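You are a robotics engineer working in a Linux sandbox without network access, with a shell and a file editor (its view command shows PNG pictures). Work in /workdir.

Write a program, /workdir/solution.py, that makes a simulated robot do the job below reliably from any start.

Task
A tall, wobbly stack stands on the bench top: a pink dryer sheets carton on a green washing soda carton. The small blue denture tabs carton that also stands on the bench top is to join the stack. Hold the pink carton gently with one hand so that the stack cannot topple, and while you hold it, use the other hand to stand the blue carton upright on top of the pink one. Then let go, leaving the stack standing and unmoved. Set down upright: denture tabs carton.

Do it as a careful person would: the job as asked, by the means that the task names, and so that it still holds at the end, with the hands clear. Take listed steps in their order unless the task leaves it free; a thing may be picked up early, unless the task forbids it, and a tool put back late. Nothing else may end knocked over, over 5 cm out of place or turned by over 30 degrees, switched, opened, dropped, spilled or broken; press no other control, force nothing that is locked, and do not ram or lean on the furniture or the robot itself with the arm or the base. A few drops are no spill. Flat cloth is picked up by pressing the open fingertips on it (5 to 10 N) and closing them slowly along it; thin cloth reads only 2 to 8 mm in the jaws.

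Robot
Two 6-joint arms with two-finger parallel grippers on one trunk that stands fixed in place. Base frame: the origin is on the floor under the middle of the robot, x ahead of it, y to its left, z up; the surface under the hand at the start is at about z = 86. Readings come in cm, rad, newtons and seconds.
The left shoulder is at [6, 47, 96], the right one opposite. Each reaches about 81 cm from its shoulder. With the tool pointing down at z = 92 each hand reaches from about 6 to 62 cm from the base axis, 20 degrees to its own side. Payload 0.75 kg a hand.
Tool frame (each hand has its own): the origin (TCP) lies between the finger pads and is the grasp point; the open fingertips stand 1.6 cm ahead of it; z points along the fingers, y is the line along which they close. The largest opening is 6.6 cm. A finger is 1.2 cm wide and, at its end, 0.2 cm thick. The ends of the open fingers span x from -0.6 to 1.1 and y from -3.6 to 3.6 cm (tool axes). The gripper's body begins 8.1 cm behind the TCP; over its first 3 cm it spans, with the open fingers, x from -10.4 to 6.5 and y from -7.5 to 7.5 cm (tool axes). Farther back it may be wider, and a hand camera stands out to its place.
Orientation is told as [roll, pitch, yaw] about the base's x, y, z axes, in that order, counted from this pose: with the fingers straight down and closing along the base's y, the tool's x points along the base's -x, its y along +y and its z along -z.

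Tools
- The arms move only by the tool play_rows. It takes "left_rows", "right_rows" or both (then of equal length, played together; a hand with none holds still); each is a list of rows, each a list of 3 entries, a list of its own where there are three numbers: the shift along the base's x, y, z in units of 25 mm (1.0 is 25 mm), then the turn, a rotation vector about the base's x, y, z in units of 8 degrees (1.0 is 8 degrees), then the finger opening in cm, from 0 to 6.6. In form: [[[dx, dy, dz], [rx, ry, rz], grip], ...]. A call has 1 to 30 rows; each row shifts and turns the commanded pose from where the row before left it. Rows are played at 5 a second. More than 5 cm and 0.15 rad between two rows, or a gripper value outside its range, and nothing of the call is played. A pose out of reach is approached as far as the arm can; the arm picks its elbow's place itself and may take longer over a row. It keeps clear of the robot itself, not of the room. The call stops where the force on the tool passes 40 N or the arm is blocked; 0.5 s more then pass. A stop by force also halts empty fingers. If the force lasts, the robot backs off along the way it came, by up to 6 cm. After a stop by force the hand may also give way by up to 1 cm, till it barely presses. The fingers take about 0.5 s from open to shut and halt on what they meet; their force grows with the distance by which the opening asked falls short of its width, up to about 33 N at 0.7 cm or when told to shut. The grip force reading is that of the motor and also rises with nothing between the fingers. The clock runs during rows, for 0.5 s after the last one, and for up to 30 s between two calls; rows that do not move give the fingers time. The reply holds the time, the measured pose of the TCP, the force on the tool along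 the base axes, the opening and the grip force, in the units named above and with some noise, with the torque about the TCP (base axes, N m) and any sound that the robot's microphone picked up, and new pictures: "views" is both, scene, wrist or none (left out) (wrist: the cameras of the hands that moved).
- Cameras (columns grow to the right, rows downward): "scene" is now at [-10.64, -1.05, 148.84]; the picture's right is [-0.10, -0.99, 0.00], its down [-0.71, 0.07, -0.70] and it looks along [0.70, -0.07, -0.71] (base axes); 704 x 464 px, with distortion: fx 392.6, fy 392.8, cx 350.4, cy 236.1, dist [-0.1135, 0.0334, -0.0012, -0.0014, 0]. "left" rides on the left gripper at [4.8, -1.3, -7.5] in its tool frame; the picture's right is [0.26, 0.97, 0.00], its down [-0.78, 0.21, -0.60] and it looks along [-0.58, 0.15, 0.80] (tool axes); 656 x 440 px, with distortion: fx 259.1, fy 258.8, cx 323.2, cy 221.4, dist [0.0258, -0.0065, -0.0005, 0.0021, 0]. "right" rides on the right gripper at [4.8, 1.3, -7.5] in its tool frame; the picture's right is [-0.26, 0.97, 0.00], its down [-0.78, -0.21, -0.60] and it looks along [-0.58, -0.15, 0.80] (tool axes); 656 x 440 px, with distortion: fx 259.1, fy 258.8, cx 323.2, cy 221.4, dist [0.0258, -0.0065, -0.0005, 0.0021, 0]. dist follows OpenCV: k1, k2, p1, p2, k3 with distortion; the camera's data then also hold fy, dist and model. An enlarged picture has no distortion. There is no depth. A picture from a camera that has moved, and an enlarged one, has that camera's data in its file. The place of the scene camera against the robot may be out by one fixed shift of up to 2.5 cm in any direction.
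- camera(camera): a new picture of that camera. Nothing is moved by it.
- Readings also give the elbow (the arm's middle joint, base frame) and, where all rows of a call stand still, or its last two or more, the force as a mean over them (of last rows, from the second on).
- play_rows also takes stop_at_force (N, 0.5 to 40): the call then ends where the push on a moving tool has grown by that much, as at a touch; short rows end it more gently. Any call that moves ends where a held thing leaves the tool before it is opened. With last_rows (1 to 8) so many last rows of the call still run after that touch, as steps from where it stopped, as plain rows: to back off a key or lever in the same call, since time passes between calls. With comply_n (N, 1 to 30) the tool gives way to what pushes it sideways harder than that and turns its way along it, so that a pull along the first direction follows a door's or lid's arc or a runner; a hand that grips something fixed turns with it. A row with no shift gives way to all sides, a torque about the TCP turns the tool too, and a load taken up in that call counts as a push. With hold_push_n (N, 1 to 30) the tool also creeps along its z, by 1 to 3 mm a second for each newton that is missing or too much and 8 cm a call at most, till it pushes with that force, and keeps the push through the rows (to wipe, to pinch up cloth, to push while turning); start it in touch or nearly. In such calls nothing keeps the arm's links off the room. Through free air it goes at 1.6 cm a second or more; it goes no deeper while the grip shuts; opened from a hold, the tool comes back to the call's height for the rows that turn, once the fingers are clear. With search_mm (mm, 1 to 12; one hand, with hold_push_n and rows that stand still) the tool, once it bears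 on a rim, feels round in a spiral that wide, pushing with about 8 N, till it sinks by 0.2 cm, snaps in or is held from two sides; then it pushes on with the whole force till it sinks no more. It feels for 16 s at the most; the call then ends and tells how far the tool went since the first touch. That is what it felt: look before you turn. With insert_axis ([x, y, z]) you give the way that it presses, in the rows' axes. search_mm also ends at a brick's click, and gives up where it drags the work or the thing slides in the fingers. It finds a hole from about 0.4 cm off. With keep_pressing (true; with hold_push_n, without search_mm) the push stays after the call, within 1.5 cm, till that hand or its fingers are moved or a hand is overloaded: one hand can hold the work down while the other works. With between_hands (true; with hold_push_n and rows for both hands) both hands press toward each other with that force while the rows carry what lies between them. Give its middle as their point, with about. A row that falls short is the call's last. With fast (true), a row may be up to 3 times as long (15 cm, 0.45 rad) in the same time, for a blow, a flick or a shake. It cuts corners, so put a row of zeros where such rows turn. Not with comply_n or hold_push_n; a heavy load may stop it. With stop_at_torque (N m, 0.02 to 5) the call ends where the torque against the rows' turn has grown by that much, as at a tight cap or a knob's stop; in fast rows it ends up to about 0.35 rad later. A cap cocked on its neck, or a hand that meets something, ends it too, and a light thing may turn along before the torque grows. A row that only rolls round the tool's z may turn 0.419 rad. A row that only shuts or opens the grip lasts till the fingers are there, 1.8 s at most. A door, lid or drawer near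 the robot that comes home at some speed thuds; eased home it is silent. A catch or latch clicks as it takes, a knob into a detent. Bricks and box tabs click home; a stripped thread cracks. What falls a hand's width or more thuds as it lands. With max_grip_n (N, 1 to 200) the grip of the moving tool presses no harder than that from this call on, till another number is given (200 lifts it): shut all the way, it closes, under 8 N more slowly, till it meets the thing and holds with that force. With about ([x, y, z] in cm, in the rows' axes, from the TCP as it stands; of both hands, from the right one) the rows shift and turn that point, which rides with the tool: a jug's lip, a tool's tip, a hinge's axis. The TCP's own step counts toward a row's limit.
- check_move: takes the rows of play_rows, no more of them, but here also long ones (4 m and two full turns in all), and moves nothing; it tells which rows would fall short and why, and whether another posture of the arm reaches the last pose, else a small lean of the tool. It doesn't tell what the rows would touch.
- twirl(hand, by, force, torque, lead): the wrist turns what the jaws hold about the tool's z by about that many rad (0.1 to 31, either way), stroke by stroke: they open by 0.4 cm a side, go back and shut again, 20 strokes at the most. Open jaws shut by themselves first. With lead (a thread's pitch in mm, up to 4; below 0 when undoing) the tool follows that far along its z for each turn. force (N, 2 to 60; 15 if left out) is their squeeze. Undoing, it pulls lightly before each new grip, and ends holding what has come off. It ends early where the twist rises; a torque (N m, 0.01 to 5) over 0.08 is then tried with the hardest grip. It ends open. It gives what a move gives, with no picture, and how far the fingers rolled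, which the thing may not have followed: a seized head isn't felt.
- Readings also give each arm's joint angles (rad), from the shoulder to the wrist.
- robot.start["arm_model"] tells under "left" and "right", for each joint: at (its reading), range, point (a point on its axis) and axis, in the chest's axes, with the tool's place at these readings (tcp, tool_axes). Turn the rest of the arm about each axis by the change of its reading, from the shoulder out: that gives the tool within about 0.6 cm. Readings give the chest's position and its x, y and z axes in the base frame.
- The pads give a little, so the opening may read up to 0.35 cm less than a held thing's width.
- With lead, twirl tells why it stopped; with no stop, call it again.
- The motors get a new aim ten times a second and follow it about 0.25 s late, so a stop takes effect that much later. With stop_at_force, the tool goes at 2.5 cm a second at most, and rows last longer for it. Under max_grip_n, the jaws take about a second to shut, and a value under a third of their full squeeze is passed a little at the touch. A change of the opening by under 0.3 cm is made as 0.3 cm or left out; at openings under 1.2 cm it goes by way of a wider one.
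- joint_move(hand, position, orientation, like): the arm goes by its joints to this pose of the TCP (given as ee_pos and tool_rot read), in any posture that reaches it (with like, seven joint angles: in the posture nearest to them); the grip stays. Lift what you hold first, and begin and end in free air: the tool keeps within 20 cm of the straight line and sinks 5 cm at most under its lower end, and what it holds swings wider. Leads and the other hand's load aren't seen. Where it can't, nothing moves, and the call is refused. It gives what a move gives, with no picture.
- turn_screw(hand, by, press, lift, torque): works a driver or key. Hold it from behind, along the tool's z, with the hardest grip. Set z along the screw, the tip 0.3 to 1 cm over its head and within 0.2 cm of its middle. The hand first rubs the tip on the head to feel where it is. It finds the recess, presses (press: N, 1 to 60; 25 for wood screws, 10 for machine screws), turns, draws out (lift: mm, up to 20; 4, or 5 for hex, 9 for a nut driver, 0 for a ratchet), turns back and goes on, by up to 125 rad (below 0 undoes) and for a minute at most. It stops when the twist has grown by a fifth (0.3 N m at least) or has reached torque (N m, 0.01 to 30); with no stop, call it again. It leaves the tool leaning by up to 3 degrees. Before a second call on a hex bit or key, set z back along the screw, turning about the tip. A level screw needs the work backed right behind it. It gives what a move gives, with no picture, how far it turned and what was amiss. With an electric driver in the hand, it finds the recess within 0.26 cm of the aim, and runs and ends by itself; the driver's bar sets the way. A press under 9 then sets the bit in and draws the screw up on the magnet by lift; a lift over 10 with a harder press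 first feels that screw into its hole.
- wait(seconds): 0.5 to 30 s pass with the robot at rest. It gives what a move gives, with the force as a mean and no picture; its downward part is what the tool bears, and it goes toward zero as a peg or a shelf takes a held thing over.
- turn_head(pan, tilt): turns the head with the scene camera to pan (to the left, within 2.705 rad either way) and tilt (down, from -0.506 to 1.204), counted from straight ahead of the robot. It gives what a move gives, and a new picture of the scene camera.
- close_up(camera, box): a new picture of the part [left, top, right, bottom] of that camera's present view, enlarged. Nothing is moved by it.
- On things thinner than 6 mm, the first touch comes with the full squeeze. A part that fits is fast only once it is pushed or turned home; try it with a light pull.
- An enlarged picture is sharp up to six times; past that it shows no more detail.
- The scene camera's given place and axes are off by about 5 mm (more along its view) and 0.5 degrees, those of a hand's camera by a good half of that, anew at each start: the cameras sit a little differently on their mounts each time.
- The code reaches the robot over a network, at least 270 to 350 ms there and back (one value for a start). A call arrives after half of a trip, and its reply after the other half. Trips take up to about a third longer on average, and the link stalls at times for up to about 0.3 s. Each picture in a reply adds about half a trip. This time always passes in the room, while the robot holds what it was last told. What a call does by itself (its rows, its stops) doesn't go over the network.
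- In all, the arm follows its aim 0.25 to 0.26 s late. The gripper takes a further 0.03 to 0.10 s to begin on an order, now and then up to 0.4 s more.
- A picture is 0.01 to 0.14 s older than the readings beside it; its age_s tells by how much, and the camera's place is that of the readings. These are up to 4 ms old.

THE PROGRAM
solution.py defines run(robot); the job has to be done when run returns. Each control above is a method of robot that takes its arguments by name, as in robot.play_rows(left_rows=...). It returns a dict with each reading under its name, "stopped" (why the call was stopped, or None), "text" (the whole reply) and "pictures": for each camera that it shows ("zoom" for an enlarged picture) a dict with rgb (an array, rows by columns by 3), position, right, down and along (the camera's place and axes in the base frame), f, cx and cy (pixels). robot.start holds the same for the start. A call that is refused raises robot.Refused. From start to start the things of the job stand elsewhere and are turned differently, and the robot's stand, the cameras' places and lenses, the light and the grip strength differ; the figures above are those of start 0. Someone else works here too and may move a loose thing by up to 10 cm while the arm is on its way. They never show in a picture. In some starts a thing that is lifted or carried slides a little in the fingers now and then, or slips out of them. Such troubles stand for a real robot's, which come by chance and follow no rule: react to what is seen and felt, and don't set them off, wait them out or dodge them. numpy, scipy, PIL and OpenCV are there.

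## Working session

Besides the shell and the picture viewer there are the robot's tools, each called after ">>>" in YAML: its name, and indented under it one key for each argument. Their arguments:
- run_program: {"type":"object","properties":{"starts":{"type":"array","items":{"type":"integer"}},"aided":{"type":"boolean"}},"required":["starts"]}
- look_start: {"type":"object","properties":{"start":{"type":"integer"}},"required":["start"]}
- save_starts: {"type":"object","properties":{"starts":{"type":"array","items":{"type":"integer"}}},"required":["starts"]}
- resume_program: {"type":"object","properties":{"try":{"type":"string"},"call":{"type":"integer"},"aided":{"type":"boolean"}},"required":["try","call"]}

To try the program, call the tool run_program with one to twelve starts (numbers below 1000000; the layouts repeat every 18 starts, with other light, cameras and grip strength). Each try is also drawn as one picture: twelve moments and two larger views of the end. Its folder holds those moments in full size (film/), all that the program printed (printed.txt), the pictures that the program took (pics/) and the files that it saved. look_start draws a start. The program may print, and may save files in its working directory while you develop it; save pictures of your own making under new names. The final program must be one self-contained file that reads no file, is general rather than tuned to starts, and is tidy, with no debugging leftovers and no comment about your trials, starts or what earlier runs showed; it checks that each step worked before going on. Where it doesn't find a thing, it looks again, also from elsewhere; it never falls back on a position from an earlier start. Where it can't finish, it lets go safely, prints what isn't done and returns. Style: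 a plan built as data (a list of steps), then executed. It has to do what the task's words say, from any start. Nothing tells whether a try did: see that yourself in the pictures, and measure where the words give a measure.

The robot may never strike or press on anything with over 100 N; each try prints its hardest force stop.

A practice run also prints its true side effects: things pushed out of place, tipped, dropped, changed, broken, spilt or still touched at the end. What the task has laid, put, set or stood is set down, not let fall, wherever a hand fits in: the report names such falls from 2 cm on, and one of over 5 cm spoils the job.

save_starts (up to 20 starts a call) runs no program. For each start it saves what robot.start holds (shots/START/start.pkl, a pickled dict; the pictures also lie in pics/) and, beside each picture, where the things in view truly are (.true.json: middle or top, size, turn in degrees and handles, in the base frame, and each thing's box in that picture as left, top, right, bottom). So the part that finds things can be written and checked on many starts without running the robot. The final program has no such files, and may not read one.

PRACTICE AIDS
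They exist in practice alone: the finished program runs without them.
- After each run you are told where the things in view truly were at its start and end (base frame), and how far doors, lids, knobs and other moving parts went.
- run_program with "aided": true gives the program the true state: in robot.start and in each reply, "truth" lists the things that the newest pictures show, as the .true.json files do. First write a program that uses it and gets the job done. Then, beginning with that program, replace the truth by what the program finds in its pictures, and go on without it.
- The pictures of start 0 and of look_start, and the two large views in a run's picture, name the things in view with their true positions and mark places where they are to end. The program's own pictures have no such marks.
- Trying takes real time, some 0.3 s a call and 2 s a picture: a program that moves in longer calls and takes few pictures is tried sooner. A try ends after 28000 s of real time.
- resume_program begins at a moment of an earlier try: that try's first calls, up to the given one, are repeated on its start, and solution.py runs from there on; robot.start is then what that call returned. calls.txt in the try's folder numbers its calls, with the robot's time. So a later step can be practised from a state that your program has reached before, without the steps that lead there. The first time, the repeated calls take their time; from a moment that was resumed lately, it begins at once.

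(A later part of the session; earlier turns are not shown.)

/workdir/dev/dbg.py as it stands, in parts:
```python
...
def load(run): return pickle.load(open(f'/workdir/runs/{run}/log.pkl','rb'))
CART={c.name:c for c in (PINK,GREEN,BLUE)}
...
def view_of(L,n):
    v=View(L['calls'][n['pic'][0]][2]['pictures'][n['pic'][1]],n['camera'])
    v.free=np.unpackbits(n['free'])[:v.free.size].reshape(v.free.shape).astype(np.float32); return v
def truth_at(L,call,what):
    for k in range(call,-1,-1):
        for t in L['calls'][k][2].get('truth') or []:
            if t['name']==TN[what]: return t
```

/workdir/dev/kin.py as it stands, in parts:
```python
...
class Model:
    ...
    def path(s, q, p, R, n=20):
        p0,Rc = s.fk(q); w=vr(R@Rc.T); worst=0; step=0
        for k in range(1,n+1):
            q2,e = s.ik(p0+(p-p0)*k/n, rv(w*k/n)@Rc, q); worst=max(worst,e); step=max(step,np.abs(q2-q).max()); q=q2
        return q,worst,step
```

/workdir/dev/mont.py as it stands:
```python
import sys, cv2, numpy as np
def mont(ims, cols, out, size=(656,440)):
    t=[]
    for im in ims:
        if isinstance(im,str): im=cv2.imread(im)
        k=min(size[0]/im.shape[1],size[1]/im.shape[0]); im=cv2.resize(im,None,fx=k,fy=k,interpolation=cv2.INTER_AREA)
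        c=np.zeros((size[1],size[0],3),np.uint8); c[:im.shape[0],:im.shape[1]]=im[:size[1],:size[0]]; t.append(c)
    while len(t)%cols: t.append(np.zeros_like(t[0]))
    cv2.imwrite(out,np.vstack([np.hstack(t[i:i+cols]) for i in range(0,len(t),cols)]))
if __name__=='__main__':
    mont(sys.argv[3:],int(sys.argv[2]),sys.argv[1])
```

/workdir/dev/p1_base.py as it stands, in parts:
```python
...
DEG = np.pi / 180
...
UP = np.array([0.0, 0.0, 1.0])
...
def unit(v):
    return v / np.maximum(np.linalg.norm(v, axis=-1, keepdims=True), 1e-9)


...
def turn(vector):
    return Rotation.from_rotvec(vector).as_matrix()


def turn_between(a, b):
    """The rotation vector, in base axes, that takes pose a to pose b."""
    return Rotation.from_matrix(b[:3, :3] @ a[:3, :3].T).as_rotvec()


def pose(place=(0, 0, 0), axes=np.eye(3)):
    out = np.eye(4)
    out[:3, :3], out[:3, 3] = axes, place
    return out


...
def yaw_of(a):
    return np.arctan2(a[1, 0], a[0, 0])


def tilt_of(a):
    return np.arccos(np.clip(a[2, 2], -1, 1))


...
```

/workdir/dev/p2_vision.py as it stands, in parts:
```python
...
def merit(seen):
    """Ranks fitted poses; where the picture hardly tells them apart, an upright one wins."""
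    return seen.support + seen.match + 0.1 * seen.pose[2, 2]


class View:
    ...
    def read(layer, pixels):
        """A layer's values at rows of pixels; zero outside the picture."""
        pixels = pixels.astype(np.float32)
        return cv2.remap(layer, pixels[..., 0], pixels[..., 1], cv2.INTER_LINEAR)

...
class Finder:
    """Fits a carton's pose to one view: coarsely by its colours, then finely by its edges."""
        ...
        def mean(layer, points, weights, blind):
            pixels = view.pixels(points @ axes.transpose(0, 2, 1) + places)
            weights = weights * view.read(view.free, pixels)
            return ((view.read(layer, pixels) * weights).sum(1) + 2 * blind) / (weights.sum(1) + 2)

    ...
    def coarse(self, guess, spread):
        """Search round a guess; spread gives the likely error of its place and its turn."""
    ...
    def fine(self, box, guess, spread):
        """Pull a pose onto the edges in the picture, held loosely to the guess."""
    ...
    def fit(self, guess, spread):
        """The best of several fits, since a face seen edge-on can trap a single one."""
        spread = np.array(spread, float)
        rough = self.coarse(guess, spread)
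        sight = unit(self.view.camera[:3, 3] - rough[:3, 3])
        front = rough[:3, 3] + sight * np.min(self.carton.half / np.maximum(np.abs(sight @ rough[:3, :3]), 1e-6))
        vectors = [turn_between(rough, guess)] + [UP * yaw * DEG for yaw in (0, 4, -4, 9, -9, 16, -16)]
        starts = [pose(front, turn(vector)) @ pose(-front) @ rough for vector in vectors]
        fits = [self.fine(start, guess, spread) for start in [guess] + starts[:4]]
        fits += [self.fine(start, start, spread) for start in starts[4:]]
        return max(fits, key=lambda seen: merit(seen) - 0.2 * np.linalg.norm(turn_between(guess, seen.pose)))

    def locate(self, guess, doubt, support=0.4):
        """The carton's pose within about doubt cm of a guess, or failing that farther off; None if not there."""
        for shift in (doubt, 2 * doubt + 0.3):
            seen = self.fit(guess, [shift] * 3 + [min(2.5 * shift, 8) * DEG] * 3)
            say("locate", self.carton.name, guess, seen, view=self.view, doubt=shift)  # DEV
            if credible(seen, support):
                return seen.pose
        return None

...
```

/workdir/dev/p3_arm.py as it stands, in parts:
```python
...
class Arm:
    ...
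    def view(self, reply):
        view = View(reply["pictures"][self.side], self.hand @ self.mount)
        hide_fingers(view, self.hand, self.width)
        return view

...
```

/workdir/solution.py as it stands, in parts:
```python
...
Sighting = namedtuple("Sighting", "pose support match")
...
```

```bash
cd /workdir/dev; cat p5_job.py footer.py build.py
```

```text
# ---------------------------------------------------------------- the job

STEADYING_FORCE, CARRYING_FORCE = 6.0, 10.0
PINK_STANCES = PINK.stances(BENCH_Z + 2 * GREEN.half[2])
STACK_TOP = PINK_STANCES[0][2, 3] + PINK.half[2]
BLUE_STANCES = BLUE.stances(BENCH_Z, TUMBLES) + BLUE.stances(STACK_TOP)


class Job:
    """What is known of the cartons and the hands, and the steps that work on them."""

    def __init__(self, robot):
        self.robot, self.head = robot, Head(robot)
        self.arms = [Arm(robot, "right"), Arm(robot, "left")]
        self.pink = self.blue = self.planner = self.grip = self.holder = self.origin = self.spot = None

    # ------------------------------------------------------------ looking

    def search(self, carton, stances):
        """Look all over the bench with the head, and failing that from the sides with the free hands."""
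        for gaze in Head.GAZES:
            self.head.gaze(*gaze)
            box = self.head.scan(carton, stances)
            if box is not None:
                return box
        for arm in self.arms:
            if arm is not self.holder:
                for rough in self.survey(arm, carton, stances)[:2]:
                    seen = self.head.inspect(carton, rough.pose, 3.0)
                    if credible(seen, 0.45):
                        return seen.pose
                    if carton is BLUE and credible(rough, 0.6):
                        return rough.pose
        raise Trouble(f"the {carton.name} is nowhere to be seen")

    def survey(self, arm, carton, stances):
        """Turn a parked hand's camera on the middle of the bench; gives what it finds there."""
        inward = turn(UP * -np.sign(arm.hand[1, 3]) * 80 * DEG) @ turn((0, -20 * DEG, 0)) @ TOOL_DOWN
        reply = arm.glide(pose(arm.hand[:3, 3] + (10, 0, 0), inward), 2.0, views="wrist")
        if carton is BLUE:
            self.sight(arm, reply, PINK, self.pink, 3.0)
        view = arm.view(reply)
        arm.swing([arm.home])
        arm.is_at(arm.read)
        return Finder(view, carton).candidates(stances)

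    def check_unmoved(self, carton, box):
        """Raise if the head sees that a carton has been moved. One that is merely hidden passes."""
        seen = self.head.inspect(carton, box, 0.7)
        now = seen.pose if credible(seen, 0.45) else None
        if now is None:
            self.head.gaze(*self.head.toward(box[:3, 3]))
            now = self.head.scan(carton, BLUE_STANCES if carton is BLUE else PINK_STANCES)
        if now is not None and (apart(self.head.at_height(now, box[2, 3]), box) > 1.5
                                or abs(now[:3, 1] @ box[:3, 1]) < np.cos(6 * DEG)):
            raise Trouble(f"the {carton.name} has been moved")

    @staticmethod
    def sight(arm, reply, carton, box, doubt):
        """Work out where a hand truly is from how its camera sees a carton of known pose; whether it could."""
        seen = Finder(arm.view(reply), carton).locate(box, doubt)
        if seen is not None:
            arm.is_at(box @ inverse(seen) @ arm.hand)
        return seen is not None

    @staticmethod
    def see_grip(arm, reply):
        """Measure with the hand's camera how the blue carton hangs in the fingers; gives how far it has slid."""
        if not arm.holds(BLUE):
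            raise Trouble(f"the blue carton has slipped out of the {arm.side} hand")
        before = arm.hand @ arm.load
        seen = Finder(arm.view(reply), BLUE).locate(before, 1.0)
        if seen is None:
            return 0.0
        arm.load = inverse(arm.hand) @ seen
        return apart(before, seen) + 5 * np.linalg.norm(turn_between(before, seen))

    def see_over_stack(self, guess, doubt, standing_there=False):
        """The blue carton's pose, measured against the pink one in the same picture."""
        view = self.head.close_up((BLUE, guess), (PINK, self.pink))
        blue = Finder(view, BLUE).locate(guess, doubt, 0.3)
        pink = Finder(view, PINK).locate(self.pink, 0.4)
        if pink is None or apart(self.head.at_height(pink, self.pink[2, 3]), self.pink) > 2.5:
            raise Trouble("the pink carton is not where it stood")
        if blue is None:
            raise Trouble("the blue carton cannot be made out over the stack")
        if standing_there:
            if abs(blue[2, 3] - pink[2, 3] - PINK.half[2] - BLUE.half[2]) > 1.2:
                raise Trouble("the blue carton is not on the pink one")
            blue = self.head.at_height(blue, STACK_TOP + BLUE.half[2])
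        return nudged(blue, self.pink[:3, 3] - self.head.at_height(pink, self.pink[2, 3])[:3, 3])

    # ------------------------------------------------------------ handling

    def travel(self, arm, hand, bend, **options):
        """Go round the obstacles to a hand pose."""
        goal, loose = arm.solve(hand, bend), all(each.load is None for each in self.arms)
        route = goal is not None and self.planner.route(arm, arm.posture, goal, arm.load, self.blue if loose else None)
        if not route:
            raise Trouble(f"the {arm.side} arm finds no clear way")
        return arm.swing(route, 3.0 if arm.load is None else 2.0, **options)

    def steer(self, arm, goal, carton, box, doubt, aside):
        """Bring the hand to a pose by a carton, correcting by its camera till it is less than aside cm off line."""
        for _ in range(5):
            if not self.sight(arm, arm.glide(goal, views="wrist"), carton, box, doubt):
                raise Trouble(f"the {arm.side} hand does not see the {carton.name} before it")
            doubt = max(0.4 * doubt, 0.3)
            miss = carry(inverse(goal), arm.hand[:3, 3] + 1.6 * arm.hand[:3, 2]) - (0, 0, 1.6)
            say("  miss", f"{miss.round(2)} {(turn_between(goal, arm.hand) / DEG).round(1)} off {arm.offset.round(2)} tw {(arm.twist / DEG).round(1)}")  # DEV
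            if (abs(miss[1]) < aside and np.linalg.norm(miss) < 0.6 + aside
                    and np.linalg.norm(turn_between(goal, arm.hand)) < 3 * DEG):
                return
        raise Trouble(f"the {arm.side} hand cannot line up with the {carton.name}")

    def take(self, grip, carton, force):
        """Steer the open hand round a carton, and close it."""
        arm, box, hand = grip.arm, grip.box, grip.box @ grip.grasp
        aside = 0.3 * (OPEN / 2 - carton.half[1])
        outside = np.abs(grip.grasp[::2, 2]) @ carton.half[::2] + grip.grasp[:3, 3] @ grip.grasp[:3, 2] + 1.7
        self.check_unmoved(carton, box)
        self.travel(arm, perch(hand), grip.bend)
        self.check_unmoved(carton, box)
        self.planner.failed.append(hand)
        for goal, doubt, slack in ((lookout(hand), 2.0, 0.9), (backed(hand, outside + 1), 0.8, aside),
                                   (backed(hand, outside / 2), 0.3, aside), (hand, 0.3, aside)):
            arm.mark(arm.hand)
            self.steer(arm, goal, carton, box, doubt, slack)
        arm.grip(0, force)
        say("  gripped", f"width {arm.width}")  # DEV
        if not arm.holds(carton):
            raise Trouble(f"the {arm.side} hand has not got the {carton.name}")
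        self.planner.failed.pop()

    def lift(self, grip):
        arm = grip.arm
        self.take(grip, BLUE, CARRYING_FORCE)
        arm.load, arm.way_out = inverse(arm.hand) @ grip.box, []
        self.origin = grip, arm.offset, arm.twist
        if self.see_grip(arm, arm.glide(backed(arm.hand, 0, LIFT), views="wrist")) > 1.2:
            raise Trouble("the blue carton has slid in the fingers")

    @staticmethod
    def lower(arm, spot):
        """Lower the blue carton till the hand sinks no farther, which means that the carton rests."""
        hand = spot @ inverse(arm.load)
        for depth in np.arange(0.7, 3.8, 0.6):
            goal = backed(hand, 0, -depth)
            arm.glide(goal, 0.35, learn=False)
            say("  lower", f"depth {depth:.1f} miss {(arm.hand[:3, 3] - goal[:3, 3]).round(2)}")  # DEV
            if arm.hand[2, 3] - goal[2, 3] > 0.55:
                arm.rest()
                return
        raise Trouble("the blue carton finds nothing to rest on")

    def put_down(self, arm, spot, bend):
        """Carry the blue carton to a spot, set it down and let go."""
        self.see_grip(arm, self.travel(arm, backed(spot @ inverse(arm.load), 0, LIFT), bend, views="wrist"))
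        guess = arm.hand @ arm.load
        seen = Finder(self.head.close_up((BLUE, guess)), BLUE).locate(guess, 1.2)
        if seen is not None:
            arm.is_at(seen @ inverse(arm.load))
        arm.glide(backed(spot @ inverse(arm.load), 0, 1.2))
        self.lower(arm, spot)
        self.let_go(arm)

    def let_go(self, arm):
        """Open a hand and draw it out."""
        if arm.opening < OPEN:
            arm.rest()
            arm.grip(OPEN, CARRYING_FORCE)
            if arm.width < OPEN - 0.4:
                arm.grip(OPEN, 3 * CARRYING_FORCE)
        if arm.load is not None:
            self.blue, arm.load, arm.way_out = arm.hand @ arm.load, None, []
            arm.mark(backed(arm.hand, 10, 3))
            arm.mark(backed(arm.hand, 5, 1))
        if arm is self.holder:
            self.holder = None
        arm.back_out()

    def withdraw(self, arm):
        """Put back what a hand carries, let go, and park the arm."""
        if arm.load is not None and arm.holds(BLUE):
            arm.back_out()
            grip, arm.offset, arm.twist = self.origin
            self.put_down(arm, grip.box, grip.bend)
        self.let_go(arm)
        if np.abs(arm.posture - arm.home).max() > 0.2 and self.planner is not None:
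            self.travel(arm, nudged(arm.chain.links(arm.home)[2][0], arm.offset, arm.twist), 1)
        arm.is_at(arm.read)

    def regroup(self):
        for arm in self.arms:
            if arm is not self.holder:
                self.withdraw(arm)

    def give_up(self):
        for arm in sorted(self.arms, key=lambda arm: arm is self.holder):
            for _ in range(3):
                try:
                    self.withdraw(arm)
                    break
                except (Trouble, self.robot.Refused) as trouble:
                    print(f"Could not withdraw the {arm.side} hand: {trouble}.")

    # ------------------------------------------------------------ steps

    def align_cameras(self):
        for arm in self.arms:
            mount = calibrate_mount(self.robot.start["pictures"][arm.side], arm.mount)
            if mount is None:
                mount = calibrate_mount(self.robot.camera(camera=arm.side)["pictures"][arm.side], arm.mount)
            say("mount", f"{arm.side} {mount is not None}")  # DEV
            if mount is not None:
                arm.mount = mount

    def find_stack(self):
        box, stance = self.search(PINK, PINK_STANCES), PINK_STANCES[0]
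        if abs(box[2, 3] - stance[2, 3]) > 6 or tilt_of(box) > 8 * DEG:
            raise Trouble("the pink carton does not stand on the green one")
        self.head.raise_by(stance[2, 3] - box[2, 3])
        self.pink = standing((*box[:2, 3], 0), yaw_of(box)) @ stance
        self.planner = Planner(self.arms, self.pink)

    def find_blue(self):
        box = self.search(BLUE, BLUE_STANCES)
        stance = min(BLUE_STANCES, key=lambda stance: np.abs(stance[2] - box[2]) @ (10, 10, 10, 1))
        if np.abs(stance[2] - box[2]) @ (10, 10, 10, 1) > 4:
            raise Trouble("the blue carton does not rest on the bench")
        place = self.head.at_height(box, stance[2, 3])[:2, 3]
        self.blue = standing((*place, 0), yaw_of(box @ inverse(stance))) @ stance

    def _next_move(self):
        """A grip on the blue carton, and the spot on the bench that it must go to first, if any."""
        def order(option):
            arm, leeway = option
            return arm is self.holder, leeway, apart(arm.chain.links(arm.home)[2][0], self.blue)

        for arm, self.planner.leeway in sorted(itertools.product(self.arms, (0.0, 0.7)), key=order):
            if arm is self.holder:
                self.withdraw(arm)
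            grip = self.planner.side_grip(arm, self.blue)
            move = (grip, None) if grip else self.planner.shift(arm, self.blue)
            if move is not None:
                say("grip", f"{arm.side} az {yaw_of(move[0].box) / DEG:.0f} dip {np.arcsin(-move[0].grasp[2, 2]) / DEG:.0f} bend {move[0].bend} leeway {self.planner.leeway} to {move[1] is not None and (move[1][:2, 3].round(), round(yaw_of(move[1]) / DEG))}")  # DEV
                return move
        raise Trouble("no hand has room to take the blue carton")

    def choose_grip(self):
        """Find a grip from the side; where there is none, first move the carton to where there is."""
        for _ in range(4):
            self.grip, spot = self._next_move()
            if spot is None:
                return
            self.lift(self.grip)
            self.put_down(self.grip.arm, spot, self.grip.bend)
            self.withdraw(self.grip.arm)
            self.find_blue()
        raise Trouble("the blue carton does not come to stand where a hand can take it")

    def hold_pink(self):
        arm = self.planner.other(self.grip.arm)
        if self.holder is not arm:
            self.take(self.planner.hold(arm), PINK, STEADYING_FORCE)
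            self.holder = arm

    def pick_up_blue(self):
        self.lift(self.grip)

    def _choose_spot(self, arm):
        self.spot = self.planner.spot_on_stack(arm, arm.load, self.grip.bend)
        if self.spot is None:
            raise Trouble(f"the {arm.side} arm does not reach the top of the stack")

    def _see_load(self, arm, doubt, standing_there=False):
        """Correct the hand's pose by where the blue carton shows; gives how far that is from its spot."""
        if not arm.holds(BLUE):
            raise Trouble(f"the blue carton has slipped out of the {arm.side} hand")
        blue = self.see_over_stack(arm.hand @ arm.load, doubt, standing_there)
        arm.is_at(blue @ inverse(arm.load))
        say("  load", f"{(blue[:3, 3] - self.spot[:3, 3]).round(2)} tilt {tilt_of(blue) / DEG:.1f}")  # DEV
        return blue[:3, 3] - self.spot[:3, 3], tilt_of(blue)

    def bring_blue(self):
        arm = self.grip.arm
        self._choose_spot(arm)
        hover = backed(self.spot @ inverse(arm.load), 10, LIFT)
        self.see_grip(arm, self.travel(arm, hover, self.grip.bend, views="wrist"))
        self._see_load(arm, 2.0)
        self._choose_spot(arm)
        hover = backed(self.spot @ inverse(arm.load), 10, LIFT)
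        if arm.hand[2, 3] < hover[2, 3] - 1.5:
            arm.glide(hover)
        arm.mark(hover)

    def line_up_blue(self):
        arm = self.grip.arm
        for height in (2.5, 1.2, 1.2, 1.2, 1.2):
            arm.glide(backed(self.spot @ inverse(arm.load), 0, height))
            miss, tilt = self._see_load(arm, 0.7)
            if height > 2:
                arm.mark(arm.hand)
            elif np.linalg.norm(miss[:2]) < 0.5 and tilt < 2 * DEG:
                return
        if np.linalg.norm(miss[:2]) > 1.0 or tilt > 5 * DEG:
            raise Trouble("the blue carton cannot be lined up over the pink one")

    def set_down_blue(self):
        arm = self.grip.arm
        for allowed in (0.6, 0.8, 1.2):
            self.holder.note(self.robot.wait(seconds=0.5))
            if not self.holder.holds(PINK):
                self.withdraw(self.holder)
                raise Trouble("the hold on the pink carton is lost")
            self.lower(arm, self.spot)
            miss, tilt = self._see_load(arm, 0.5, standing_there=True)
            if np.linalg.norm(miss[:2]) < allowed and tilt < 5 * allowed * DEG:
                return
            arm.glide(backed(arm.hand, 0, 1.2), 0.5)
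            arm.glide(backed(self.spot @ inverse(arm.load), 0, 1.2), 0.5)
        raise Trouble("the blue carton does not come to stand in the middle of the pink one")

    def release_blue(self):
        self.let_go(self.grip.arm)

    def check_stack(self):
        blue = self.see_over_stack(self.blue, 0.5, standing_there=True)
        say("  stack", f"{(blue[:3, 3] - self.pink[:3, 3]).round(2)} tilt {tilt_of(blue) / DEG:.1f}")  # DEV
        if np.linalg.norm(blue[:2, 3] - self.pink[:2, 3]) > 1.6 or tilt_of(blue) > 6 * DEG:
            raise Trouble("the blue carton does not stand squarely on the pink one")

    def release_pink(self):
        if self.holder is not None:
            self.let_go(self.holder)


Step = namedtuple("Step", "words action again_from")

FIND_STACK, FIND_BLUE = "find the stack", "find the blue carton"
PLAN = [
    Step("align the hand cameras", Job.align_cameras, None),
    Step(FIND_STACK, Job.find_stack, None),
    Step(FIND_BLUE, Job.find_blue, None),
    Step("get a clear way to grip the blue carton", Job.choose_grip, FIND_BLUE),
    Step("hold the pink carton", Job.hold_pink, FIND_STACK),
    Step("pick up the blue carton", Job.pick_up_blue, FIND_BLUE),
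    Step("bring the blue carton to the stack", Job.bring_blue, FIND_BLUE),
    Step("line the blue carton up over the pink one", Job.line_up_blue, FIND_BLUE),
    Step("stand the blue carton on the pink one", Job.set_down_blue, FIND_BLUE),
    Step("let go of the blue carton", Job.release_blue, None),
    Step("check that the blue carton stands", Job.check_stack, FIND_BLUE),
    Step("let go of the pink carton", Job.release_pink, None),
    Step("draw both hands clear", Job.regroup, None),
    Step("check that the stack stands unmoved", Job.check_stack, FIND_STACK),
]
SETBACKS = 7


def run(robot):
    job, names, index = Job(robot), [step.words for step in PLAN], 0
    for _ in range(SETBACKS + 1):
        try:
            job.regroup()
            for index in range(index, len(PLAN)):
                say("==", names[index])  # DEV
                PLAN[index].action(job)
            print("Done: the blue carton stands on the stack, and both hands are clear.")
            return
        except (Trouble, robot.Refused) as trouble:
            print(f"Could not {names[index]}: {trouble}.")
            say("!!", str(trouble))  # DEV
            index = names.index(PLAN[index].again_from or names[index])
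    job.give_up()
    print("Not done: " + ", ".join(names[index:]) + ".")


# ---- development only
import pickle, traceback
np.set_printoptions(precision=2, suppress=True, linewidth=200)
CALLS, NOTES, LINES, PICS = [], [], [], [None]

def say(tag, what, guess=None, seen=None, **more):
    text = f"{tag} {what}"
    if seen is not None:
        text += f" d {(seen.pose[:3, 3] - guess[:3, 3]).round(2)} {(turn_between(guess, seen.pose) / DEG).round(1)} s {seen.support:.2f} m {seen.match:.2f}"
        v = more.pop("view")
        more.update(camera=v.camera.copy(), free=np.packbits(v.free > 0.5), pic=PICS[0])
        text += " " + PICS[0][1]
        NOTES.append(dict(tag=tag, what=what, call=len(CALLS) - 1, guess=guess, pose=seen.pose, support=seen.support, match=seen.match, **more))
    LINES.append(f"[{len(CALLS)}] " + text)

class Logged:
    def __init__(self, robot):
        self._robot, self.start, self.Refused = robot, robot.start, robot.Refused
        self._last = {}
    def __getattr__(self, name):
        def call(**kw):
            reply = getattr(self._robot, name)(**kw)
            CALLS.append((name, kw, reply))
            for cam in reply.get("pictures") or {}:
                PICS[0] = (len(CALLS) - 1, cam)
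            if reply.get("stopped"):
                LINES.append(f"[{len(CALLS)}] STOP {reply['stopped']}")
            for line in reply.get("text", "").split("\n"):
                if "sound" in line.lower():
                    LINES.append(f"[{len(CALLS)}] {line}")
            for t in reply.get("truth") or []:
                if t["name"] in ("dryer sheets box", "washing soda box", "denture tabs box"):
                    now = (t["centre"], t["yaw"], t["tilt"])
                    if self._last.get(t["name"]) != now:
                        LINES.append(f"[{len(CALLS)}]     truth {t['name'][:5]} {now}")
                    self._last[t["name"]] = now
            return reply
        return call

_run = run
def run(robot):
    try:
        _run(Logged(robot))
    except Exception:
        LINES.append(traceback.format_exc()); print(traceback.format_exc()[-600:])
    times = [r["time_s"] for _, _, r in CALLS if "time_s" in r]
    print("calls", len(CALLS), "time", times[-1] if times else 0)
    open("log.txt", "w").write("\n".join(LINES) + "\n")
    pickle.dump(dict(start=robot.start, calls=CALLS, notes=NOTES), open("log.pkl", "wb"))
import sys,glob,re
src=''.join(open(f).read() for f in sorted(glob.glob('/workdir/dev/p[1-5]_*.py')))
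if sys.argv[1:]==['final']:
    src=''.join(l for l in src.splitlines(True) if not l.rstrip().endswith('# DEV'))
else:
    src+=open('/workdir/dev/footer.py').read()
compile(src,'solution.py','exec'); open('/workdir/solution.py','w').write(src); print(len(src.splitlines()),'lines')
```

```bash
cd /workdir/dev; cat dbg.py summ.py t29.py t30.py
```

```text
import sys,pickle,glob,json,time
src=''.join(open(f).read() for f in sorted(glob.glob('/workdir/dev/p[1-5]_*.py')))
exec(compile(src,'sol','exec'))
from mont import mont
def say(*a,**k): pass
np.set_printoptions(precision=2,suppress=True,linewidth=200)
def draw(view,carton,box,im=None):
    im=(view.rgb[:,:,::-1]*255).astype(np.uint8).copy() if im is None else im
    f=Finder(view,carton); pts,inked,edge,out,shown,found=f._edges(box,2)
    u=view.pixels(carry(box,pts)); g=np.abs(((u-edge)*out).sum(1))<1.2
    for a,s,fo,ok in zip(u,shown,found,g):
        cv2.circle(im,tuple(int(round(x)) for x in a),1,(0,255,0) if fo and ok else (0,0,255) if s else (255,0,255),-1)
    return im
def tpose(t): return standing(np.array(t['centre'])+[0,0,0.05*(t['size'][2]==10.5 and t['centre'][2]==91.2)],t['yaw']*DEG)
def hand(r,side): return pose(r[side+'_ee_pos'],Rotation.from_euler('xyz',r[side+'_tool_rot']).as_matrix()@TOOL_DOWN)
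def mount_of(st,side): return calibrate_mount(st['pictures'][side],inverse(hand(st,side))@View.stated_camera(st['pictures'][side]))
class Fake:
    def __init__(s,n): s.start=pickle.load(open(f'/workdir/shots/{n}/start.pkl','rb'))
def layout(s):
    T={t['name']:t for t in json.load(open(f'/workdir/shots/{s}/pics/000_scene.true.json'))['things']}
    return tpose(T['dryer sheets box']),tpose(T['denture tabs box'])
def load(run): return pickle.load(open(f'/workdir/runs/{run}/log.pkl','rb'))
CART={c.name:c for c in (PINK,GREEN,BLUE)}
TN={'pink carton':'dryer sheets box','blue carton':'denture tabs box','green carton':'washing soda box'}
def view_of(L,n):
    v=View(L['calls'][n['pic'][0]][2]['pictures'][n['pic'][1]],n['camera'])
    v.free=np.unpackbits(n['free'])[:v.free.size].reshape(v.free.shape).astype(np.float32); return v
def truth_at(L,call,what):
    for k in range(call,-1,-1):
        for t in L['calls'][k][2].get('truth') or []:
            if t['name']==TN[what]: return t
import sys,glob,re
from dbg import *
for d in sorted(glob.glob(f'/workdir/runs/{sys.argv[1]}_start*'),key=lambda d:int(d.split('start')[1])):
    T=open(d+'/log.txt').read().split('\n'); L=load(d.split('/')[-1])
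    sup={}
    for n in L['notes']: k=n['pic'][1][0]+n['what'][0]; sup[k]=min(sup.get(k,(9,9)),(round(n['support'],2),round(n['match'],2)))
    end=[l for l in T if '  stack ' in l]; tb=[l for l in T if 'truth dent' in l]; tp=[l for l in T if 'truth dryer' in l]
    print(d.split('/')[-1],len(L['calls']),' '.join(f'{k}:{a:.2f}/{b:.2f}' for k,(a,b) in sup.items() if a<0.6), 'miss',sum('  miss ' in l for l in T),'load',sum('  load ' in l for l in T),end and end[-1].split('stack')[1],tb and tb[-1].split('dentu')[1],tp and tp[-1].split('dryer')[1])
    for l in T:
        if re.search(r'!!|STOP|sound|\] grip |Trace|mount.*False',l): print('   ',l[:150])
from dbg import *
import os
from multiprocessing import Pool
def one(d):
    L=load(os.path.basename(d)); o=[]; S=[]
    for n in L['notes']:
        c=CART[n['what']]; v=view_of(L,n)
        sp=[n['doubt']]*3+[min(2.5*n['doubt'],8)*DEG]*3 if n['tag']=='locate' else [1,1,1,DEG,DEG,4*DEG]
        s=Finder(v,c).fit(n['guess'],sp); dd=apart(s.pose,n['pose']); da=np.linalg.norm(turn_between(s.pose,n['pose']))/DEG
        S.append((n['pic'][1][0]+n['what'][0],n['support'],s.support,n['match'],s.match))
        if dd>0.4 or da>2 or s.support<0.5: o.append(f"{os.path.basename(d)} {n['tag']} {n['what']} {n['pic']} doubt {n.get('doubt')} moved {dd:.2f} {da:.1f} s {n['support']:.2f}->{s.support:.2f} m {n['match']:.2f}->{s.match:.2f}")
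    return o,S
with Pool(4) as p: R=p.map(one,sorted(sum((glob.glob(f'/workdir/runs/{a}_start*') for a in sys.argv[1:]),[])))
for o,S in R:
    for l in o: print(l)
S=sum((S for o,S in R),[])
for k in sorted({s[0] for s in S}):
    A=np.array([s[1:] for s in S if s[0]==k]); print(k,len(A),A.mean(0),A.min(0))
from dbg import *
L=load(sys.argv[1]); ims=[]
for n in L['notes']:
    if n['pic'][0] in map(int,sys.argv[2:]):
        c=CART[n['what']]; v=view_of(L,n)
        sp=[n['doubt']]*3+[min(2.5*n['doubt'],8)*DEG]*3 if n['tag']=='locate' else [1,1,1,DEG,DEG,4*DEG]
        s=Finder(v,c).fit(n['guess'],sp); ims.append(cv2.resize(draw(v,c,s.pose),(656,440)))
while len(ims)%2: ims.append(ims[0]*0)
cv2.imwrite('../v/a.png',np.vstack([np.hstack(ims[k:k+2]) for k in range(0,min(len(ims),4),2)]))
```

```bash
cd /workdir/dev; cat > t33.py <<'EOF'
from dbg import *
import os
from multiprocessing import Pool
def fit_all(f,guess,spread):
    spread=np.array(spread,float); rough=f.coarse(guess,spread)
    sight = unit(f.view.camera[:3, 3] - rough[:3, 3])
    front = rough[:3, 3] + sight * np.min(f.carton.half / np.maximum(np.abs(sight @ rough[:3, :3]), 1e-6))
    vectors = [turn_between(rough, guess)] + [UP * yaw * DEG for yaw in (0, 4, -4, 9, -9, 16, -16)]
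    starts = [pose(front, turn(vector)) @ pose(-front) @ rough for vector in vectors]
    fits = [f.fine(start, guess, spread) for start in [guess] + starts[:4]]
    fits += [f.fine(start, start, spread) for start in starts[4:]]
    return fits
def one(d):
    L=load(os.path.basename(d)); o=[]
    for n in L['notes']:
        if n['pic'][1]!='zoom': continue
        c=CART[n['what']]; v=view_of(L,n)
        t=truth_at(L,n['call'],n['what'])
        if t is None: continue
        sp=[n['doubt']]*3+[min(2.5*n['doubt'],8)*DEG]*3 if n['tag']=='locate' else [1,1,1,DEG,DEG,4*DEG]
        fits=fit_all(Finder(v,c),n['guess'],sp)
        o.append(dict(run=os.path.basename(d),what=n['what'],pic=n['pic'],tag=n['tag'],guess=n['guess'],fits=[tuple(f) for f in fits],t=t,sp=sp))
    return o
if __name__=='__main__':
    with Pool(4) as p: R=sum(p.map(one,sorted(sum((glob.glob(f'/workdir/runs/{a}_start*') for a in sys.argv[1:]),[]))),[])
    pickle.dump(R,open('t33.pkl','wb'))
EOF
time python3 t33.py 012
cat > t34.py <<'EOF'
from dbg import *
R=pickle.load(open('t33.pkl','rb'))
def yerr(p,t): return ((yaw_of(p)/DEG-t['yaw']+90)%180)-90
for name,rule in [('narrow',lambda r:max(r['fits'][:5],key=lambda s:merit(Sighting(*s))))]+[(f'pen{k}',lambda r,k=k:max(r['fits'],key=lambda s:merit(Sighting(*s))-k*np.linalg.norm(turn_between(r['guess'],s[0])))) for k in (0.2,0.6,1.0,1.5)]:
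    for what,hi in (('blue carton',1),('blue carton',0),('pink carton',0)):
        E=np.array([[yerr(rule(r)[0],r['t']),yerr(r['guess'],r['t']),tilt_of(rule(r)[0])/DEG-r['t']['tilt']] for r in R if r['what']==what and (what!='blue carton' or (r['t']['centre'][2]>110)==hi)])
        print(name,what,hi,len(E),'yaw rms',np.sqrt((E[:,0]**2).mean()).round(2),'max',np.abs(E[:,0]).max().round(1),'guess rms',np.sqrt((E[:,1]**2).mean()).round(2),'tilt',np.sqrt((E[:,2]**2).mean()).round(2))
EOF
python3 t34.py
```

```text
narrow blue carton 1 39 yaw rms 0.63 max 1.3 guess rms 1.35 tilt 0.66
narrow blue carton 0 26 yaw rms 0.29 max 0.6 guess rms 0.42 tilt 0.51
narrow pink carton 0 65 yaw rms 0.5 max 1.1 guess rms 0.51 tilt 0.49
pen0.2 blue carton 1 39 yaw rms 2.9 max 7.5 guess rms 1.35 tilt 1.24
pen0.2 blue carton 0 26 yaw rms 0.28 max 0.7 guess rms 0.42 tilt 0.49
pen0.2 pink carton 0 65 yaw rms 0.56 max 1.6 guess rms 0.51 tilt 0.48
pen0.6 blue carton 1 39 yaw rms 1.99 max 6.1 guess rms 1.35 tilt 0.92
pen0.6 blue carton 0 26 yaw rms 0.29 max 0.7 guess rms 0.42 tilt 0.49
pen0.6 pink carton 0 65 yaw rms 0.56 max 1.6 guess rms 0.51 tilt 0.48
pen1.0 blue carton 1 39 yaw rms 1.41 max 6.1 guess rms 1.35 tilt 0.76
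pen1.0 blue carton 0 26 yaw rms 0.29 max 0.7 guess rms 0.42 tilt 0.49
pen1.0 pink carton 0 65 yaw rms 0.56 max 1.6 guess rms 0.51 tilt 0.48
pen1.5 blue carton 1 39 yaw rms 0.76 max 1.7 guess rms 1.35 tilt 0.64
pen1.5 blue carton 0 26 yaw rms 0.29 max 0.7 guess rms 0.42 tilt 0.49
pen1.5 pink carton 0 65 yaw rms 0.51 max 1.1 guess rms 0.51 tilt 0.48
real	0m34.615s
user	0m57.672s
sys	0m4.333s
```

```bash
cd /workdir/dev; python3 - <<'EOF'
s=open('p2_vision.py').read()
old=s[s.index("        fits = [self.fine(start, guess, spread) for start in [guess] + starts[:4]]"):s.index("    def locate(self")]
new='''        near = max((self.fine(start, guess, spread) for start in [guess] + starts[:4]), key=merit)
        turned = max((self.fine(start, start, spread) for start in starts[4:]), key=merit)
        return turned if merit(turned) > merit(near) + 0.18 else near

'''
open('p2_vision.py','w').write(s.replace(old,new))
EOF
cat > t34.py <<'EOF'
from dbg import *
R=pickle.load(open('t33.pkl','rb'))
G=[]
for r in R:
    a=max(merit(Sighting(*s)) for s in r['fits'][:5]); b=max(merit(Sighting(*s)) for s in r['fits'][5:]); G.append(b-a)
print(np.sort(G)[-15:])
EOF
python3 t34.py; time python3 t29.py 012 008
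```

```text
[0.04 0.05 0.06 0.06 0.07 0.07 0.07 0.08 0.08 0.08 0.09 0.15 0.25 0.27 0.3 ]multiprocessing.pool.RemoteTraceback: 
"""
Traceback (most recent call last):
  File "/workdir/dev/t29.py", line 7, in one
    c=CART[n['what']]; v=view_of(L,n)
                         ~~~~~~~^^^^^
  File "/workdir/dev/dbg.py", line 26, in view_of
    v=View(L['calls'][n['pic'][0]][2]['pictures'][n['pic'][1]],n['camera'])
                      ~^^^^^^^
KeyError: 'pic'
"""

The above exception was the direct cause of the following exception:

Traceback (most recent call last):
  File "/workdir/dev/t29.py", line 13, in <module>
    with Pool(4) as p: R=p.map(one,sorted(sum((glob.glob(f'/workdir/runs/{a}_start*') for a in sys.argv[1:]),[])))
                         ~~~~~^^^^^^^^^^^^^^^^^^^^^^^^^^^^^^^^^^^^^^^^^^^^^^^^^^^^^^^^^^^^^^^^^^^^^^^^^^^^^^^^^^^^
KeyError: 'pic'

real	0m53.332s
user	1m31.949s
sys	0m6.814s
```

```bash
cd /workdir/dev; cat > t34.py <<'EOF'
from dbg import *
R=pickle.load(open('t33.pkl','rb'))
def yerr(p,t): return ((yaw_of(p)/DEG-t['yaw']+90)%180)-90
for r in R:
    a=max((Sighting(*s) for s in r['fits'][:5]),key=merit); b=max((Sighting(*s) for s in r['fits'][5:]),key=merit)
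    if merit(b)-merit(a)>0.1: print(r['run'],r['what'],r['pic'],r['tag'],r['sp'][0],'near',round(a.support,2),round(a.match,2),round(yerr(a.pose,r['t']),1),(a.pose[:3,3]-r['t']['centre']).round(2),'far',round(b.support,2),round(b.match,2),round(yerr(b.pose,r['t']),1),(b.pose[:3,3]-r['t']['centre']).round(2))
EOF
python3 t34.py; time python3 t29.py 012
```

```text
012_start13 blue carton (27, 'zoom') locate 2.0 near 0.61 0.86 -0.7 [ 0.03  0.47 -0.08] far 0.75 0.86 -1.7 [ 0.03  0.46 -0.09]
012_start22 blue carton (31, 'zoom') locate 0.7 near 0.54 0.82 -0.4 [ 0.59  0.29 -0.24] far 0.8 0.83 1.1 [ 0.57  0.35 -0.22]
012_start38 blue carton (16, 'zoom') locate 1.2 near 0.56 0.87 0.2 [-0.54  1.43 -0.68] far 0.86 0.86 -0.0 [-0.62  1.45 -0.58]
012_start38 blue carton (53, 'zoom') locate 2.0 near 0.56 0.77 -0.6 [-0.32  1.17 -0.2 ] far 0.81 0.77 -1.0 [-0.33  1.16 -0.19]
012_start13 locate blue carton (18, 'right') doubt 2.0 moved 0.28 4.4 s 0.66->0.86 m 0.71->0.76
012_start29 locate blue carton (19, 'right') doubt 2.0 moved 0.26 3.7 s 0.77->0.91 m 0.75->0.85
012_start29 locate blue carton (20, 'right') doubt 0.8 moved 0.70 10.6 s 0.57->0.81 m 0.77->0.84
012_start29 locate blue carton (21, 'right') doubt 0.32000000000000006 moved 0.58 10.1 s 0.55->0.91 m 0.76->0.85
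012_start29 locate blue carton (22, 'right') doubt 0.8 moved 0.13 2.1 s 0.71->0.75 m 0.72->0.84
012_start29 locate blue carton (23, 'right') doubt 0.32000000000000006 moved 0.64 12.9 s 0.55->0.84 m 0.70->0.84
012_start29 locate blue carton (24, 'right') doubt 0.3 moved 0.55 11.8 s 0.39->0.85 m 0.66->0.85
012_start29 locate blue carton (24, 'right') doubt 0.8999999999999999 moved 0.49 11.3 s 0.44->0.85 m 0.66->0.85
012_start29 locate blue carton (25, 'right') doubt 0.3 moved 0.55 10.8 s 0.46->0.88 m 0.70->0.83
012_start29 locate blue carton (26, 'right') doubt 0.3 moved 0.49 10.3 s 0.41->0.76 m 0.64->0.81
012_start29 locate blue carton (27, 'right') doubt 0.3 moved 0.66 10.1 s 0.43->0.77 m 0.67->0.80
012_start29 locate pink carton (59, 'zoom') doubt 0.4 moved 0.41 0.4 s 0.53->0.55 m 0.94->0.94
012_start7 locate blue carton (26, 'right') doubt 1.0 moved 3.01 2.5 s 0.42->0.75 m 0.71->0.79
012_start7 locate blue carton (27, 'right') doubt 1.0 moved 0.18 1.1 s 0.39->0.43 m 0.70->0.61
012_start7 locate blue carton (27, 'right') doubt 2.3 moved 3.29 1.1 s 0.42->0.70 m 0.67->0.77
lp 33 [0.9  0.91 0.76 0.87] [0.82 0.84 0.69 0.77]
rb 64 [0.76 0.83 0.72 0.79] [0.39 0.43 0.52 0.58]
zb 65 [0.73 0.75 0.84 0.85] [0.52 0.55 0.69 0.71]
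zp 65 [0.74 0.74 0.93 0.93] [0.5  0.53 0.87 0.87]
real	0m51.648s
user	1m31.159s
sys	0m5.942s
```

```bash
cd /workdir; python3 dev/build.py
```

```text
1320 lines
```

>>> run_program:
  starts: [39,40,41,42,43,44,45,46,47,48,49,50]
  aided: true

```text
start 39: the program ran to its end; ended at 158 s after 60 calls; force stops 0; side effects: none; picture: runs/013_start39/film.png
truly, at the start (base frame, cm): dryer sheets box middle [41.0, 5.0, 108.5], turned -90.0 degrees; denture tabs box middle [33.0, -25.1, 91.2], turned -178.0 degrees; hair colour box middle [35.0, 30.0, 91.2], turned -90.0 degrees; toothbrush head middle [58.8, -53.0, 104.9], turned -90.0 degrees; ultraviolet steriliser box start button middle [52.8, 45.9, 91.2], slid to -0.0 (shut 0.0, open 0.3); electric toothbrush power button middle [57.4, -53.0, 96.5], slid to -0.0 (shut 0.0, open 0.3); ultraviolet steriliser box lid middle [54.9, 59.0, 91.7], turned to -0.0 degrees (shut 0.0, open 100.0); electric toothbrush middle [59.0, -53.0, 93.5], turned -90.0 degrees; ultraviolet steriliser box middle [55.0, 56.6, 88.5], turned -90.0 degrees; brush washer pad middle [57.0, 33.0, 89.3], turned to 0.0 degrees (shut 0.0, open 360.0); brush washer middle [57.0, 31.5, 89.8], turned -90.0 degrees; bench jug middle [57.5, -25.0, 93.2], turned 0.0 degrees; brush washer switch middle [55.8, 26.1, 89.3], slid to 0.0 (shut 0.0, open 1.8); rechargeable battery middle [51.9, -70.0, 86.7], turned -94.0 degrees
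truly, at the end (base frame, cm): dryer sheets box middle [41.0, 5.1, 108.5], turned -91.0 degrees; denture tabs box middle [40.8, 5.0, 121.2], turned -89.0 degrees; hair colour box middle [35.0, 30.0, 91.2], turned -90.0 degrees; toothbrush head middle [58.8, -53.0, 104.9], turned -90.0 degrees; ultraviolet steriliser box start button middle [52.8, 45.9, 91.2], slid to -0.0 (shut 0.0, open 0.3); electric toothbrush power button middle [57.4, -53.0, 96.5], slid to -0.0 (shut 0.0, open 0.3); ultraviolet steriliser box lid middle [54.9, 59.0, 91.7], turned to -0.0 degrees (shut 0.0, open 100.0); electric toothbrush middle [59.0, -53.0, 93.5], turned -90.0 degrees; ultraviolet steriliser box middle [55.0, 56.6, 88.5], turned -90.0 degrees; brush washer pad middle [57.0, 33.0, 89.3], turned to 0.0 degrees (shut 0.0, open 360.0); brush washer middle [57.0, 31.5, 89.8], turned -90.0 degrees; bench jug middle [57.5, -25.0, 93.2], turned 0.0 degrees; brush washer switch middle [55.8, 26.1, 89.3], slid to 0.0 (shut 0.0, open 1.8); rechargeable battery middle [51.9, -70.0, 86.7], turned -94.0 degrees
truly, parts that move: ultraviolet steriliser box start button slides from 0 (shut) to 3 (open) mm: -0 at the start, -0 to -0 on the way, -0 at the end; electric toothbrush power button slides from 0 (shut) to 3 (open) mm: -0 at the start, -0 to -0 on the way, -0 at the end; ultraviolet steriliser box lid turns from 0 (shut) to 100 (open) degrees: -0 at the start, -0 to -0 on the way, -0 at the end; brush washer pad turns from 0 (shut) to 360 (open) degrees: 0 at the start, 0 to 0 on the way, 0 at the end; brush washer switch slides from 0 (shut) to 18 (open) mm: 0 at the start, 0 to 0 on the way, 0 at the end; wax warmer dial turns from 0 (shut) to 180 (open) degrees: 0 at the start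, 0 to 0 on the way, 0 at the end; bench third top drawer slides from 0 (shut) to 400 (open) mm: 0 at the start, 0 to 0 on the way, 0 at the end; wax warmer lid turns from 0 (shut) to 105 (open) degrees: -0 at the start, -0 to -0 on the way, -0 at the end
Done: the blue carton stands on the stack, and both hands are clear.
calls 60 time 157.3

start 40: the program ran to its end; ended at 163 s after 59 calls; force stops 0; side effects: none; picture: runs/013_start40/film.png
truly, at the start (base frame, cm): dryer sheets box middle [41.0, 5.0, 108.5], turned -90.0 degrees; denture tabs box middle [36.9, -15.8, 91.2], turned -43.0 degrees; hair colour box middle [35.0, 30.0, 91.2], turned -90.0 degrees; toothbrush head middle [58.8, -53.0, 104.9], turned -90.0 degrees; ultraviolet steriliser box start button middle [52.8, 45.9, 91.2], slid to -0.0 (shut 0.0, open 0.3); electric toothbrush power button middle [57.4, -53.0, 96.5], slid to -0.0 (shut 0.0, open 0.3); ultraviolet steriliser box lid middle [54.9, 59.0, 91.7], turned to -0.0 degrees (shut 0.0, open 100.0); electric toothbrush middle [59.0, -53.0, 93.5], turned -90.0 degrees; ultraviolet steriliser box middle [55.0, 56.6, 88.5], turned -90.0 degrees; brush washer pad middle [57.0, 33.0, 89.3], turned to 0.0 degrees (shut 0.0, open 360.0); brush washer middle [57.0, 31.5, 89.8], turned -90.0 degrees; bench jug middle [57.5, -25.0, 93.2], turned 0.0 degrees; brush washer switch middle [55.8, 26.1, 89.3], slid to 0.0 (shut 0.0, open 1.8); rechargeable battery middle [51.9, -70.0, 86.7], turned -94.0 degrees
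truly, at the end (base frame, cm): dryer sheets box middle [40.8, 5.0, 108.5], turned -91.0 degrees; denture tabs box middle [40.8, 5.0, 121.2], turned 90.0 degrees; hair colour box middle [35.0, 30.0, 91.2], turned -90.0 degrees; toothbrush head middle [58.8, -53.0, 104.9], turned -90.0 degrees; ultraviolet steriliser box start button middle [52.8, 45.9, 91.2], slid to -0.0 (shut 0.0, open 0.3); electric toothbrush power button middle [57.4, -53.0, 96.5], slid to -0.0 (shut 0.0, open 0.3); ultraviolet steriliser box lid middle [54.9, 59.0, 91.7], turned to -0.0 degrees (shut 0.0, open 100.0); electric toothbrush middle [59.0, -53.0, 93.5], turned -90.0 degrees; ultraviolet steriliser box middle [55.0, 56.6, 88.5], turned -90.0 degrees; brush washer pad middle [57.0, 33.0, 89.3], turned to 0.0 degrees (shut 0.0, open 360.0); brush washer middle [57.0, 31.5, 89.8], turned -90.0 degrees; bench jug middle [57.5, -25.0, 93.2], turned 0.0 degrees; brush washer switch middle [55.8, 26.1, 89.3], slid to 0.0 (shut 0.0, open 1.8); rechargeable battery middle [51.9, -70.0, 86.7], turned -94.0 degrees
truly, parts that move: ultraviolet steriliser box start button slides from 0 (shut) to 3 (open) mm: -0 at the start, -0 to -0 on the way, -0 at the end; electric toothbrush power button slides from 0 (shut) to 3 (open) mm: -0 at the start, -0 to -0 on the way, -0 at the end; ultraviolet steriliser box lid turns from 0 (shut) to 100 (open) degrees: -0 at the start, -0 to -0 on the way, -0 at the end; brush washer pad turns from 0 (shut) to 360 (open) degrees: 0 at the start, 0 to 0 on the way, 0 at the end; brush washer switch slides from 0 (shut) to 18 (open) mm: 0 at the start, 0 to 0 on the way, 0 at the end; bench third top drawer slides from 0 (shut) to 400 (open) mm: 0 at the start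, 0 to 0 on the way, 0 at the end; wax warmer lid turns from 0 (shut) to 105 (open) degrees: -0 at the start, -0 to -0 on the way, -0 at the end
Done: the blue carton stands on the stack, and both hands are clear.
calls 59 time 162.3

start 41: the program ran to its end; ended at 155 s after 58 calls; force stops 0; side effects: none; picture: runs/013_start41/film.png
truly, at the start (base frame, cm): dryer sheets box middle [41.0, 5.0, 108.5], turned -90.0 degrees; denture tabs box middle [28.6, -24.2, 91.2], turned 0.0 degrees; hair colour box middle [35.0, 30.0, 91.2], turned -90.0 degrees; toothbrush head middle [58.8, -53.0, 104.9], turned -90.0 degrees; ultraviolet steriliser box start button middle [52.8, 45.9, 91.2], slid to -0.0 (shut 0.0, open 0.3); electric toothbrush power button middle [57.4, -53.0, 96.5], slid to -0.0 (shut 0.0, open 0.3); ultraviolet steriliser box lid middle [54.9, 59.0, 91.7], turned to -0.0 degrees (shut 0.0, open 100.0); electric toothbrush middle [59.0, -53.0, 93.5], turned -90.0 degrees; ultraviolet steriliser box middle [55.0, 56.6, 88.5], turned -90.0 degrees; brush washer pad middle [57.0, 33.0, 89.3], turned to 0.0 degrees (shut 0.0, open 360.0); brush washer middle [57.0, 31.5, 89.8], turned -90.0 degrees; bench jug middle [57.5, -25.0, 93.2], turned 0.0 degrees; brush washer switch middle [55.8, 26.1, 89.3], slid to 0.0 (shut 0.0, open 1.8); rechargeable battery middle [51.9, -70.0, 86.7], turned -94.0 degrees
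truly, at the end (base frame, cm): dryer sheets box middle [40.9, 5.1, 108.5], turned -91.0 degrees; denture tabs box middle [40.5, 5.1, 121.2], turned 90.0 degrees; hair colour box middle [35.0, 30.0, 91.2], turned -90.0 degrees; toothbrush head middle [58.8, -53.0, 104.9], turned -90.0 degrees; ultraviolet steriliser box start button middle [52.8, 45.9, 91.2], slid to -0.0 (shut 0.0, open 0.3); electric toothbrush power button middle [57.4, -53.0, 96.5], slid to -0.0 (shut 0.0, open 0.3); ultraviolet steriliser box lid middle [54.9, 59.0, 91.7], turned to -0.0 degrees (shut 0.0, open 100.0); electric toothbrush middle [59.0, -53.0, 93.5], turned -90.0 degrees; ultraviolet steriliser box middle [55.0, 56.6, 88.5], turned -90.0 degrees; brush washer pad middle [57.0, 33.0, 89.3], turned to 0.0 degrees (shut 0.0, open 360.0); brush washer middle [57.0, 31.5, 89.8], turned -90.0 degrees; bench jug middle [57.5, -25.0, 93.2], turned 0.0 degrees; brush washer switch middle [55.8, 26.1, 89.3], slid to 0.0 (shut 0.0, open 1.8); rechargeable battery middle [51.9, -70.0, 86.7], turned -94.0 degrees
truly, parts that move: ultraviolet steriliser box start button slides from 0 (shut) to 3 (open) mm: -0 at the start, -0 to -0 on the way, -0 at the end; electric toothbrush power button slides from 0 (shut) to 3 (open) mm: -0 at the start, -0 to -0 on the way, -0 at the end; ultraviolet steriliser box lid turns from 0 (shut) to 100 (open) degrees: -0 at the start, -0 to -0 on the way, -0 at the end; brush washer pad turns from 0 (shut) to 360 (open) degrees: 0 at the start, 0 to 0 on the way, 0 at the end; brush washer switch slides from 0 (shut) to 18 (open) mm: 0 at the start, 0 to 0 on the way, 0 at the end; wax warmer dial turns from 0 (shut) to 180 (open) degrees: 0 at the start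, 0 to 0 on the way, 0 at the end; bench third top drawer slides from 0 (shut) to 400 (open) mm: 0 at the start, 0 to 0 on the way, 0 at the end; wax warmer lid turns from 0 (shut) to 105 (open) degrees: -0 at the start, -0 to -0 on the way, -0 at the end
Done: the blue carton stands on the stack, and both hands are clear.
calls 58 time 154.0

start 42: the program ran to its end; ended at 155 s after 56 calls; force stops 0; side effects: none; picture: runs/013_start42/film.png
truly, at the start (base frame, cm): dryer sheets box middle [41.0, 5.0, 108.5], turned -90.0 degrees; denture tabs box middle [35.4, -8.8, 91.2], turned 47.0 degrees; hair colour box middle [35.0, 30.0, 91.2], turned -90.0 degrees; toothbrush head middle [58.8, -53.0, 104.9], turned -90.0 degrees; ultraviolet steriliser box start button middle [52.8, 45.9, 91.2], slid to -0.0 (shut 0.0, open 0.3); electric toothbrush power button middle [57.4, -53.0, 96.5], slid to -0.0 (shut 0.0, open 0.3); ultraviolet steriliser box lid middle [54.9, 59.0, 91.7], turned to -0.0 degrees (shut 0.0, open 100.0); electric toothbrush middle [59.0, -53.0, 93.5], turned -90.0 degrees; ultraviolet steriliser box middle [55.0, 56.6, 88.5], turned -90.0 degrees; brush washer pad middle [57.0, 33.0, 89.3], turned to 0.0 degrees (shut 0.0, open 360.0); brush washer middle [57.0, 31.5, 89.8], turned -90.0 degrees; bench jug middle [57.5, -25.0, 93.2], turned 0.0 degrees; brush washer switch middle [55.8, 26.1, 89.3], slid to 0.0 (shut 0.0, open 1.8); rechargeable battery middle [51.9, -70.0, 86.7], turned -94.0 degrees
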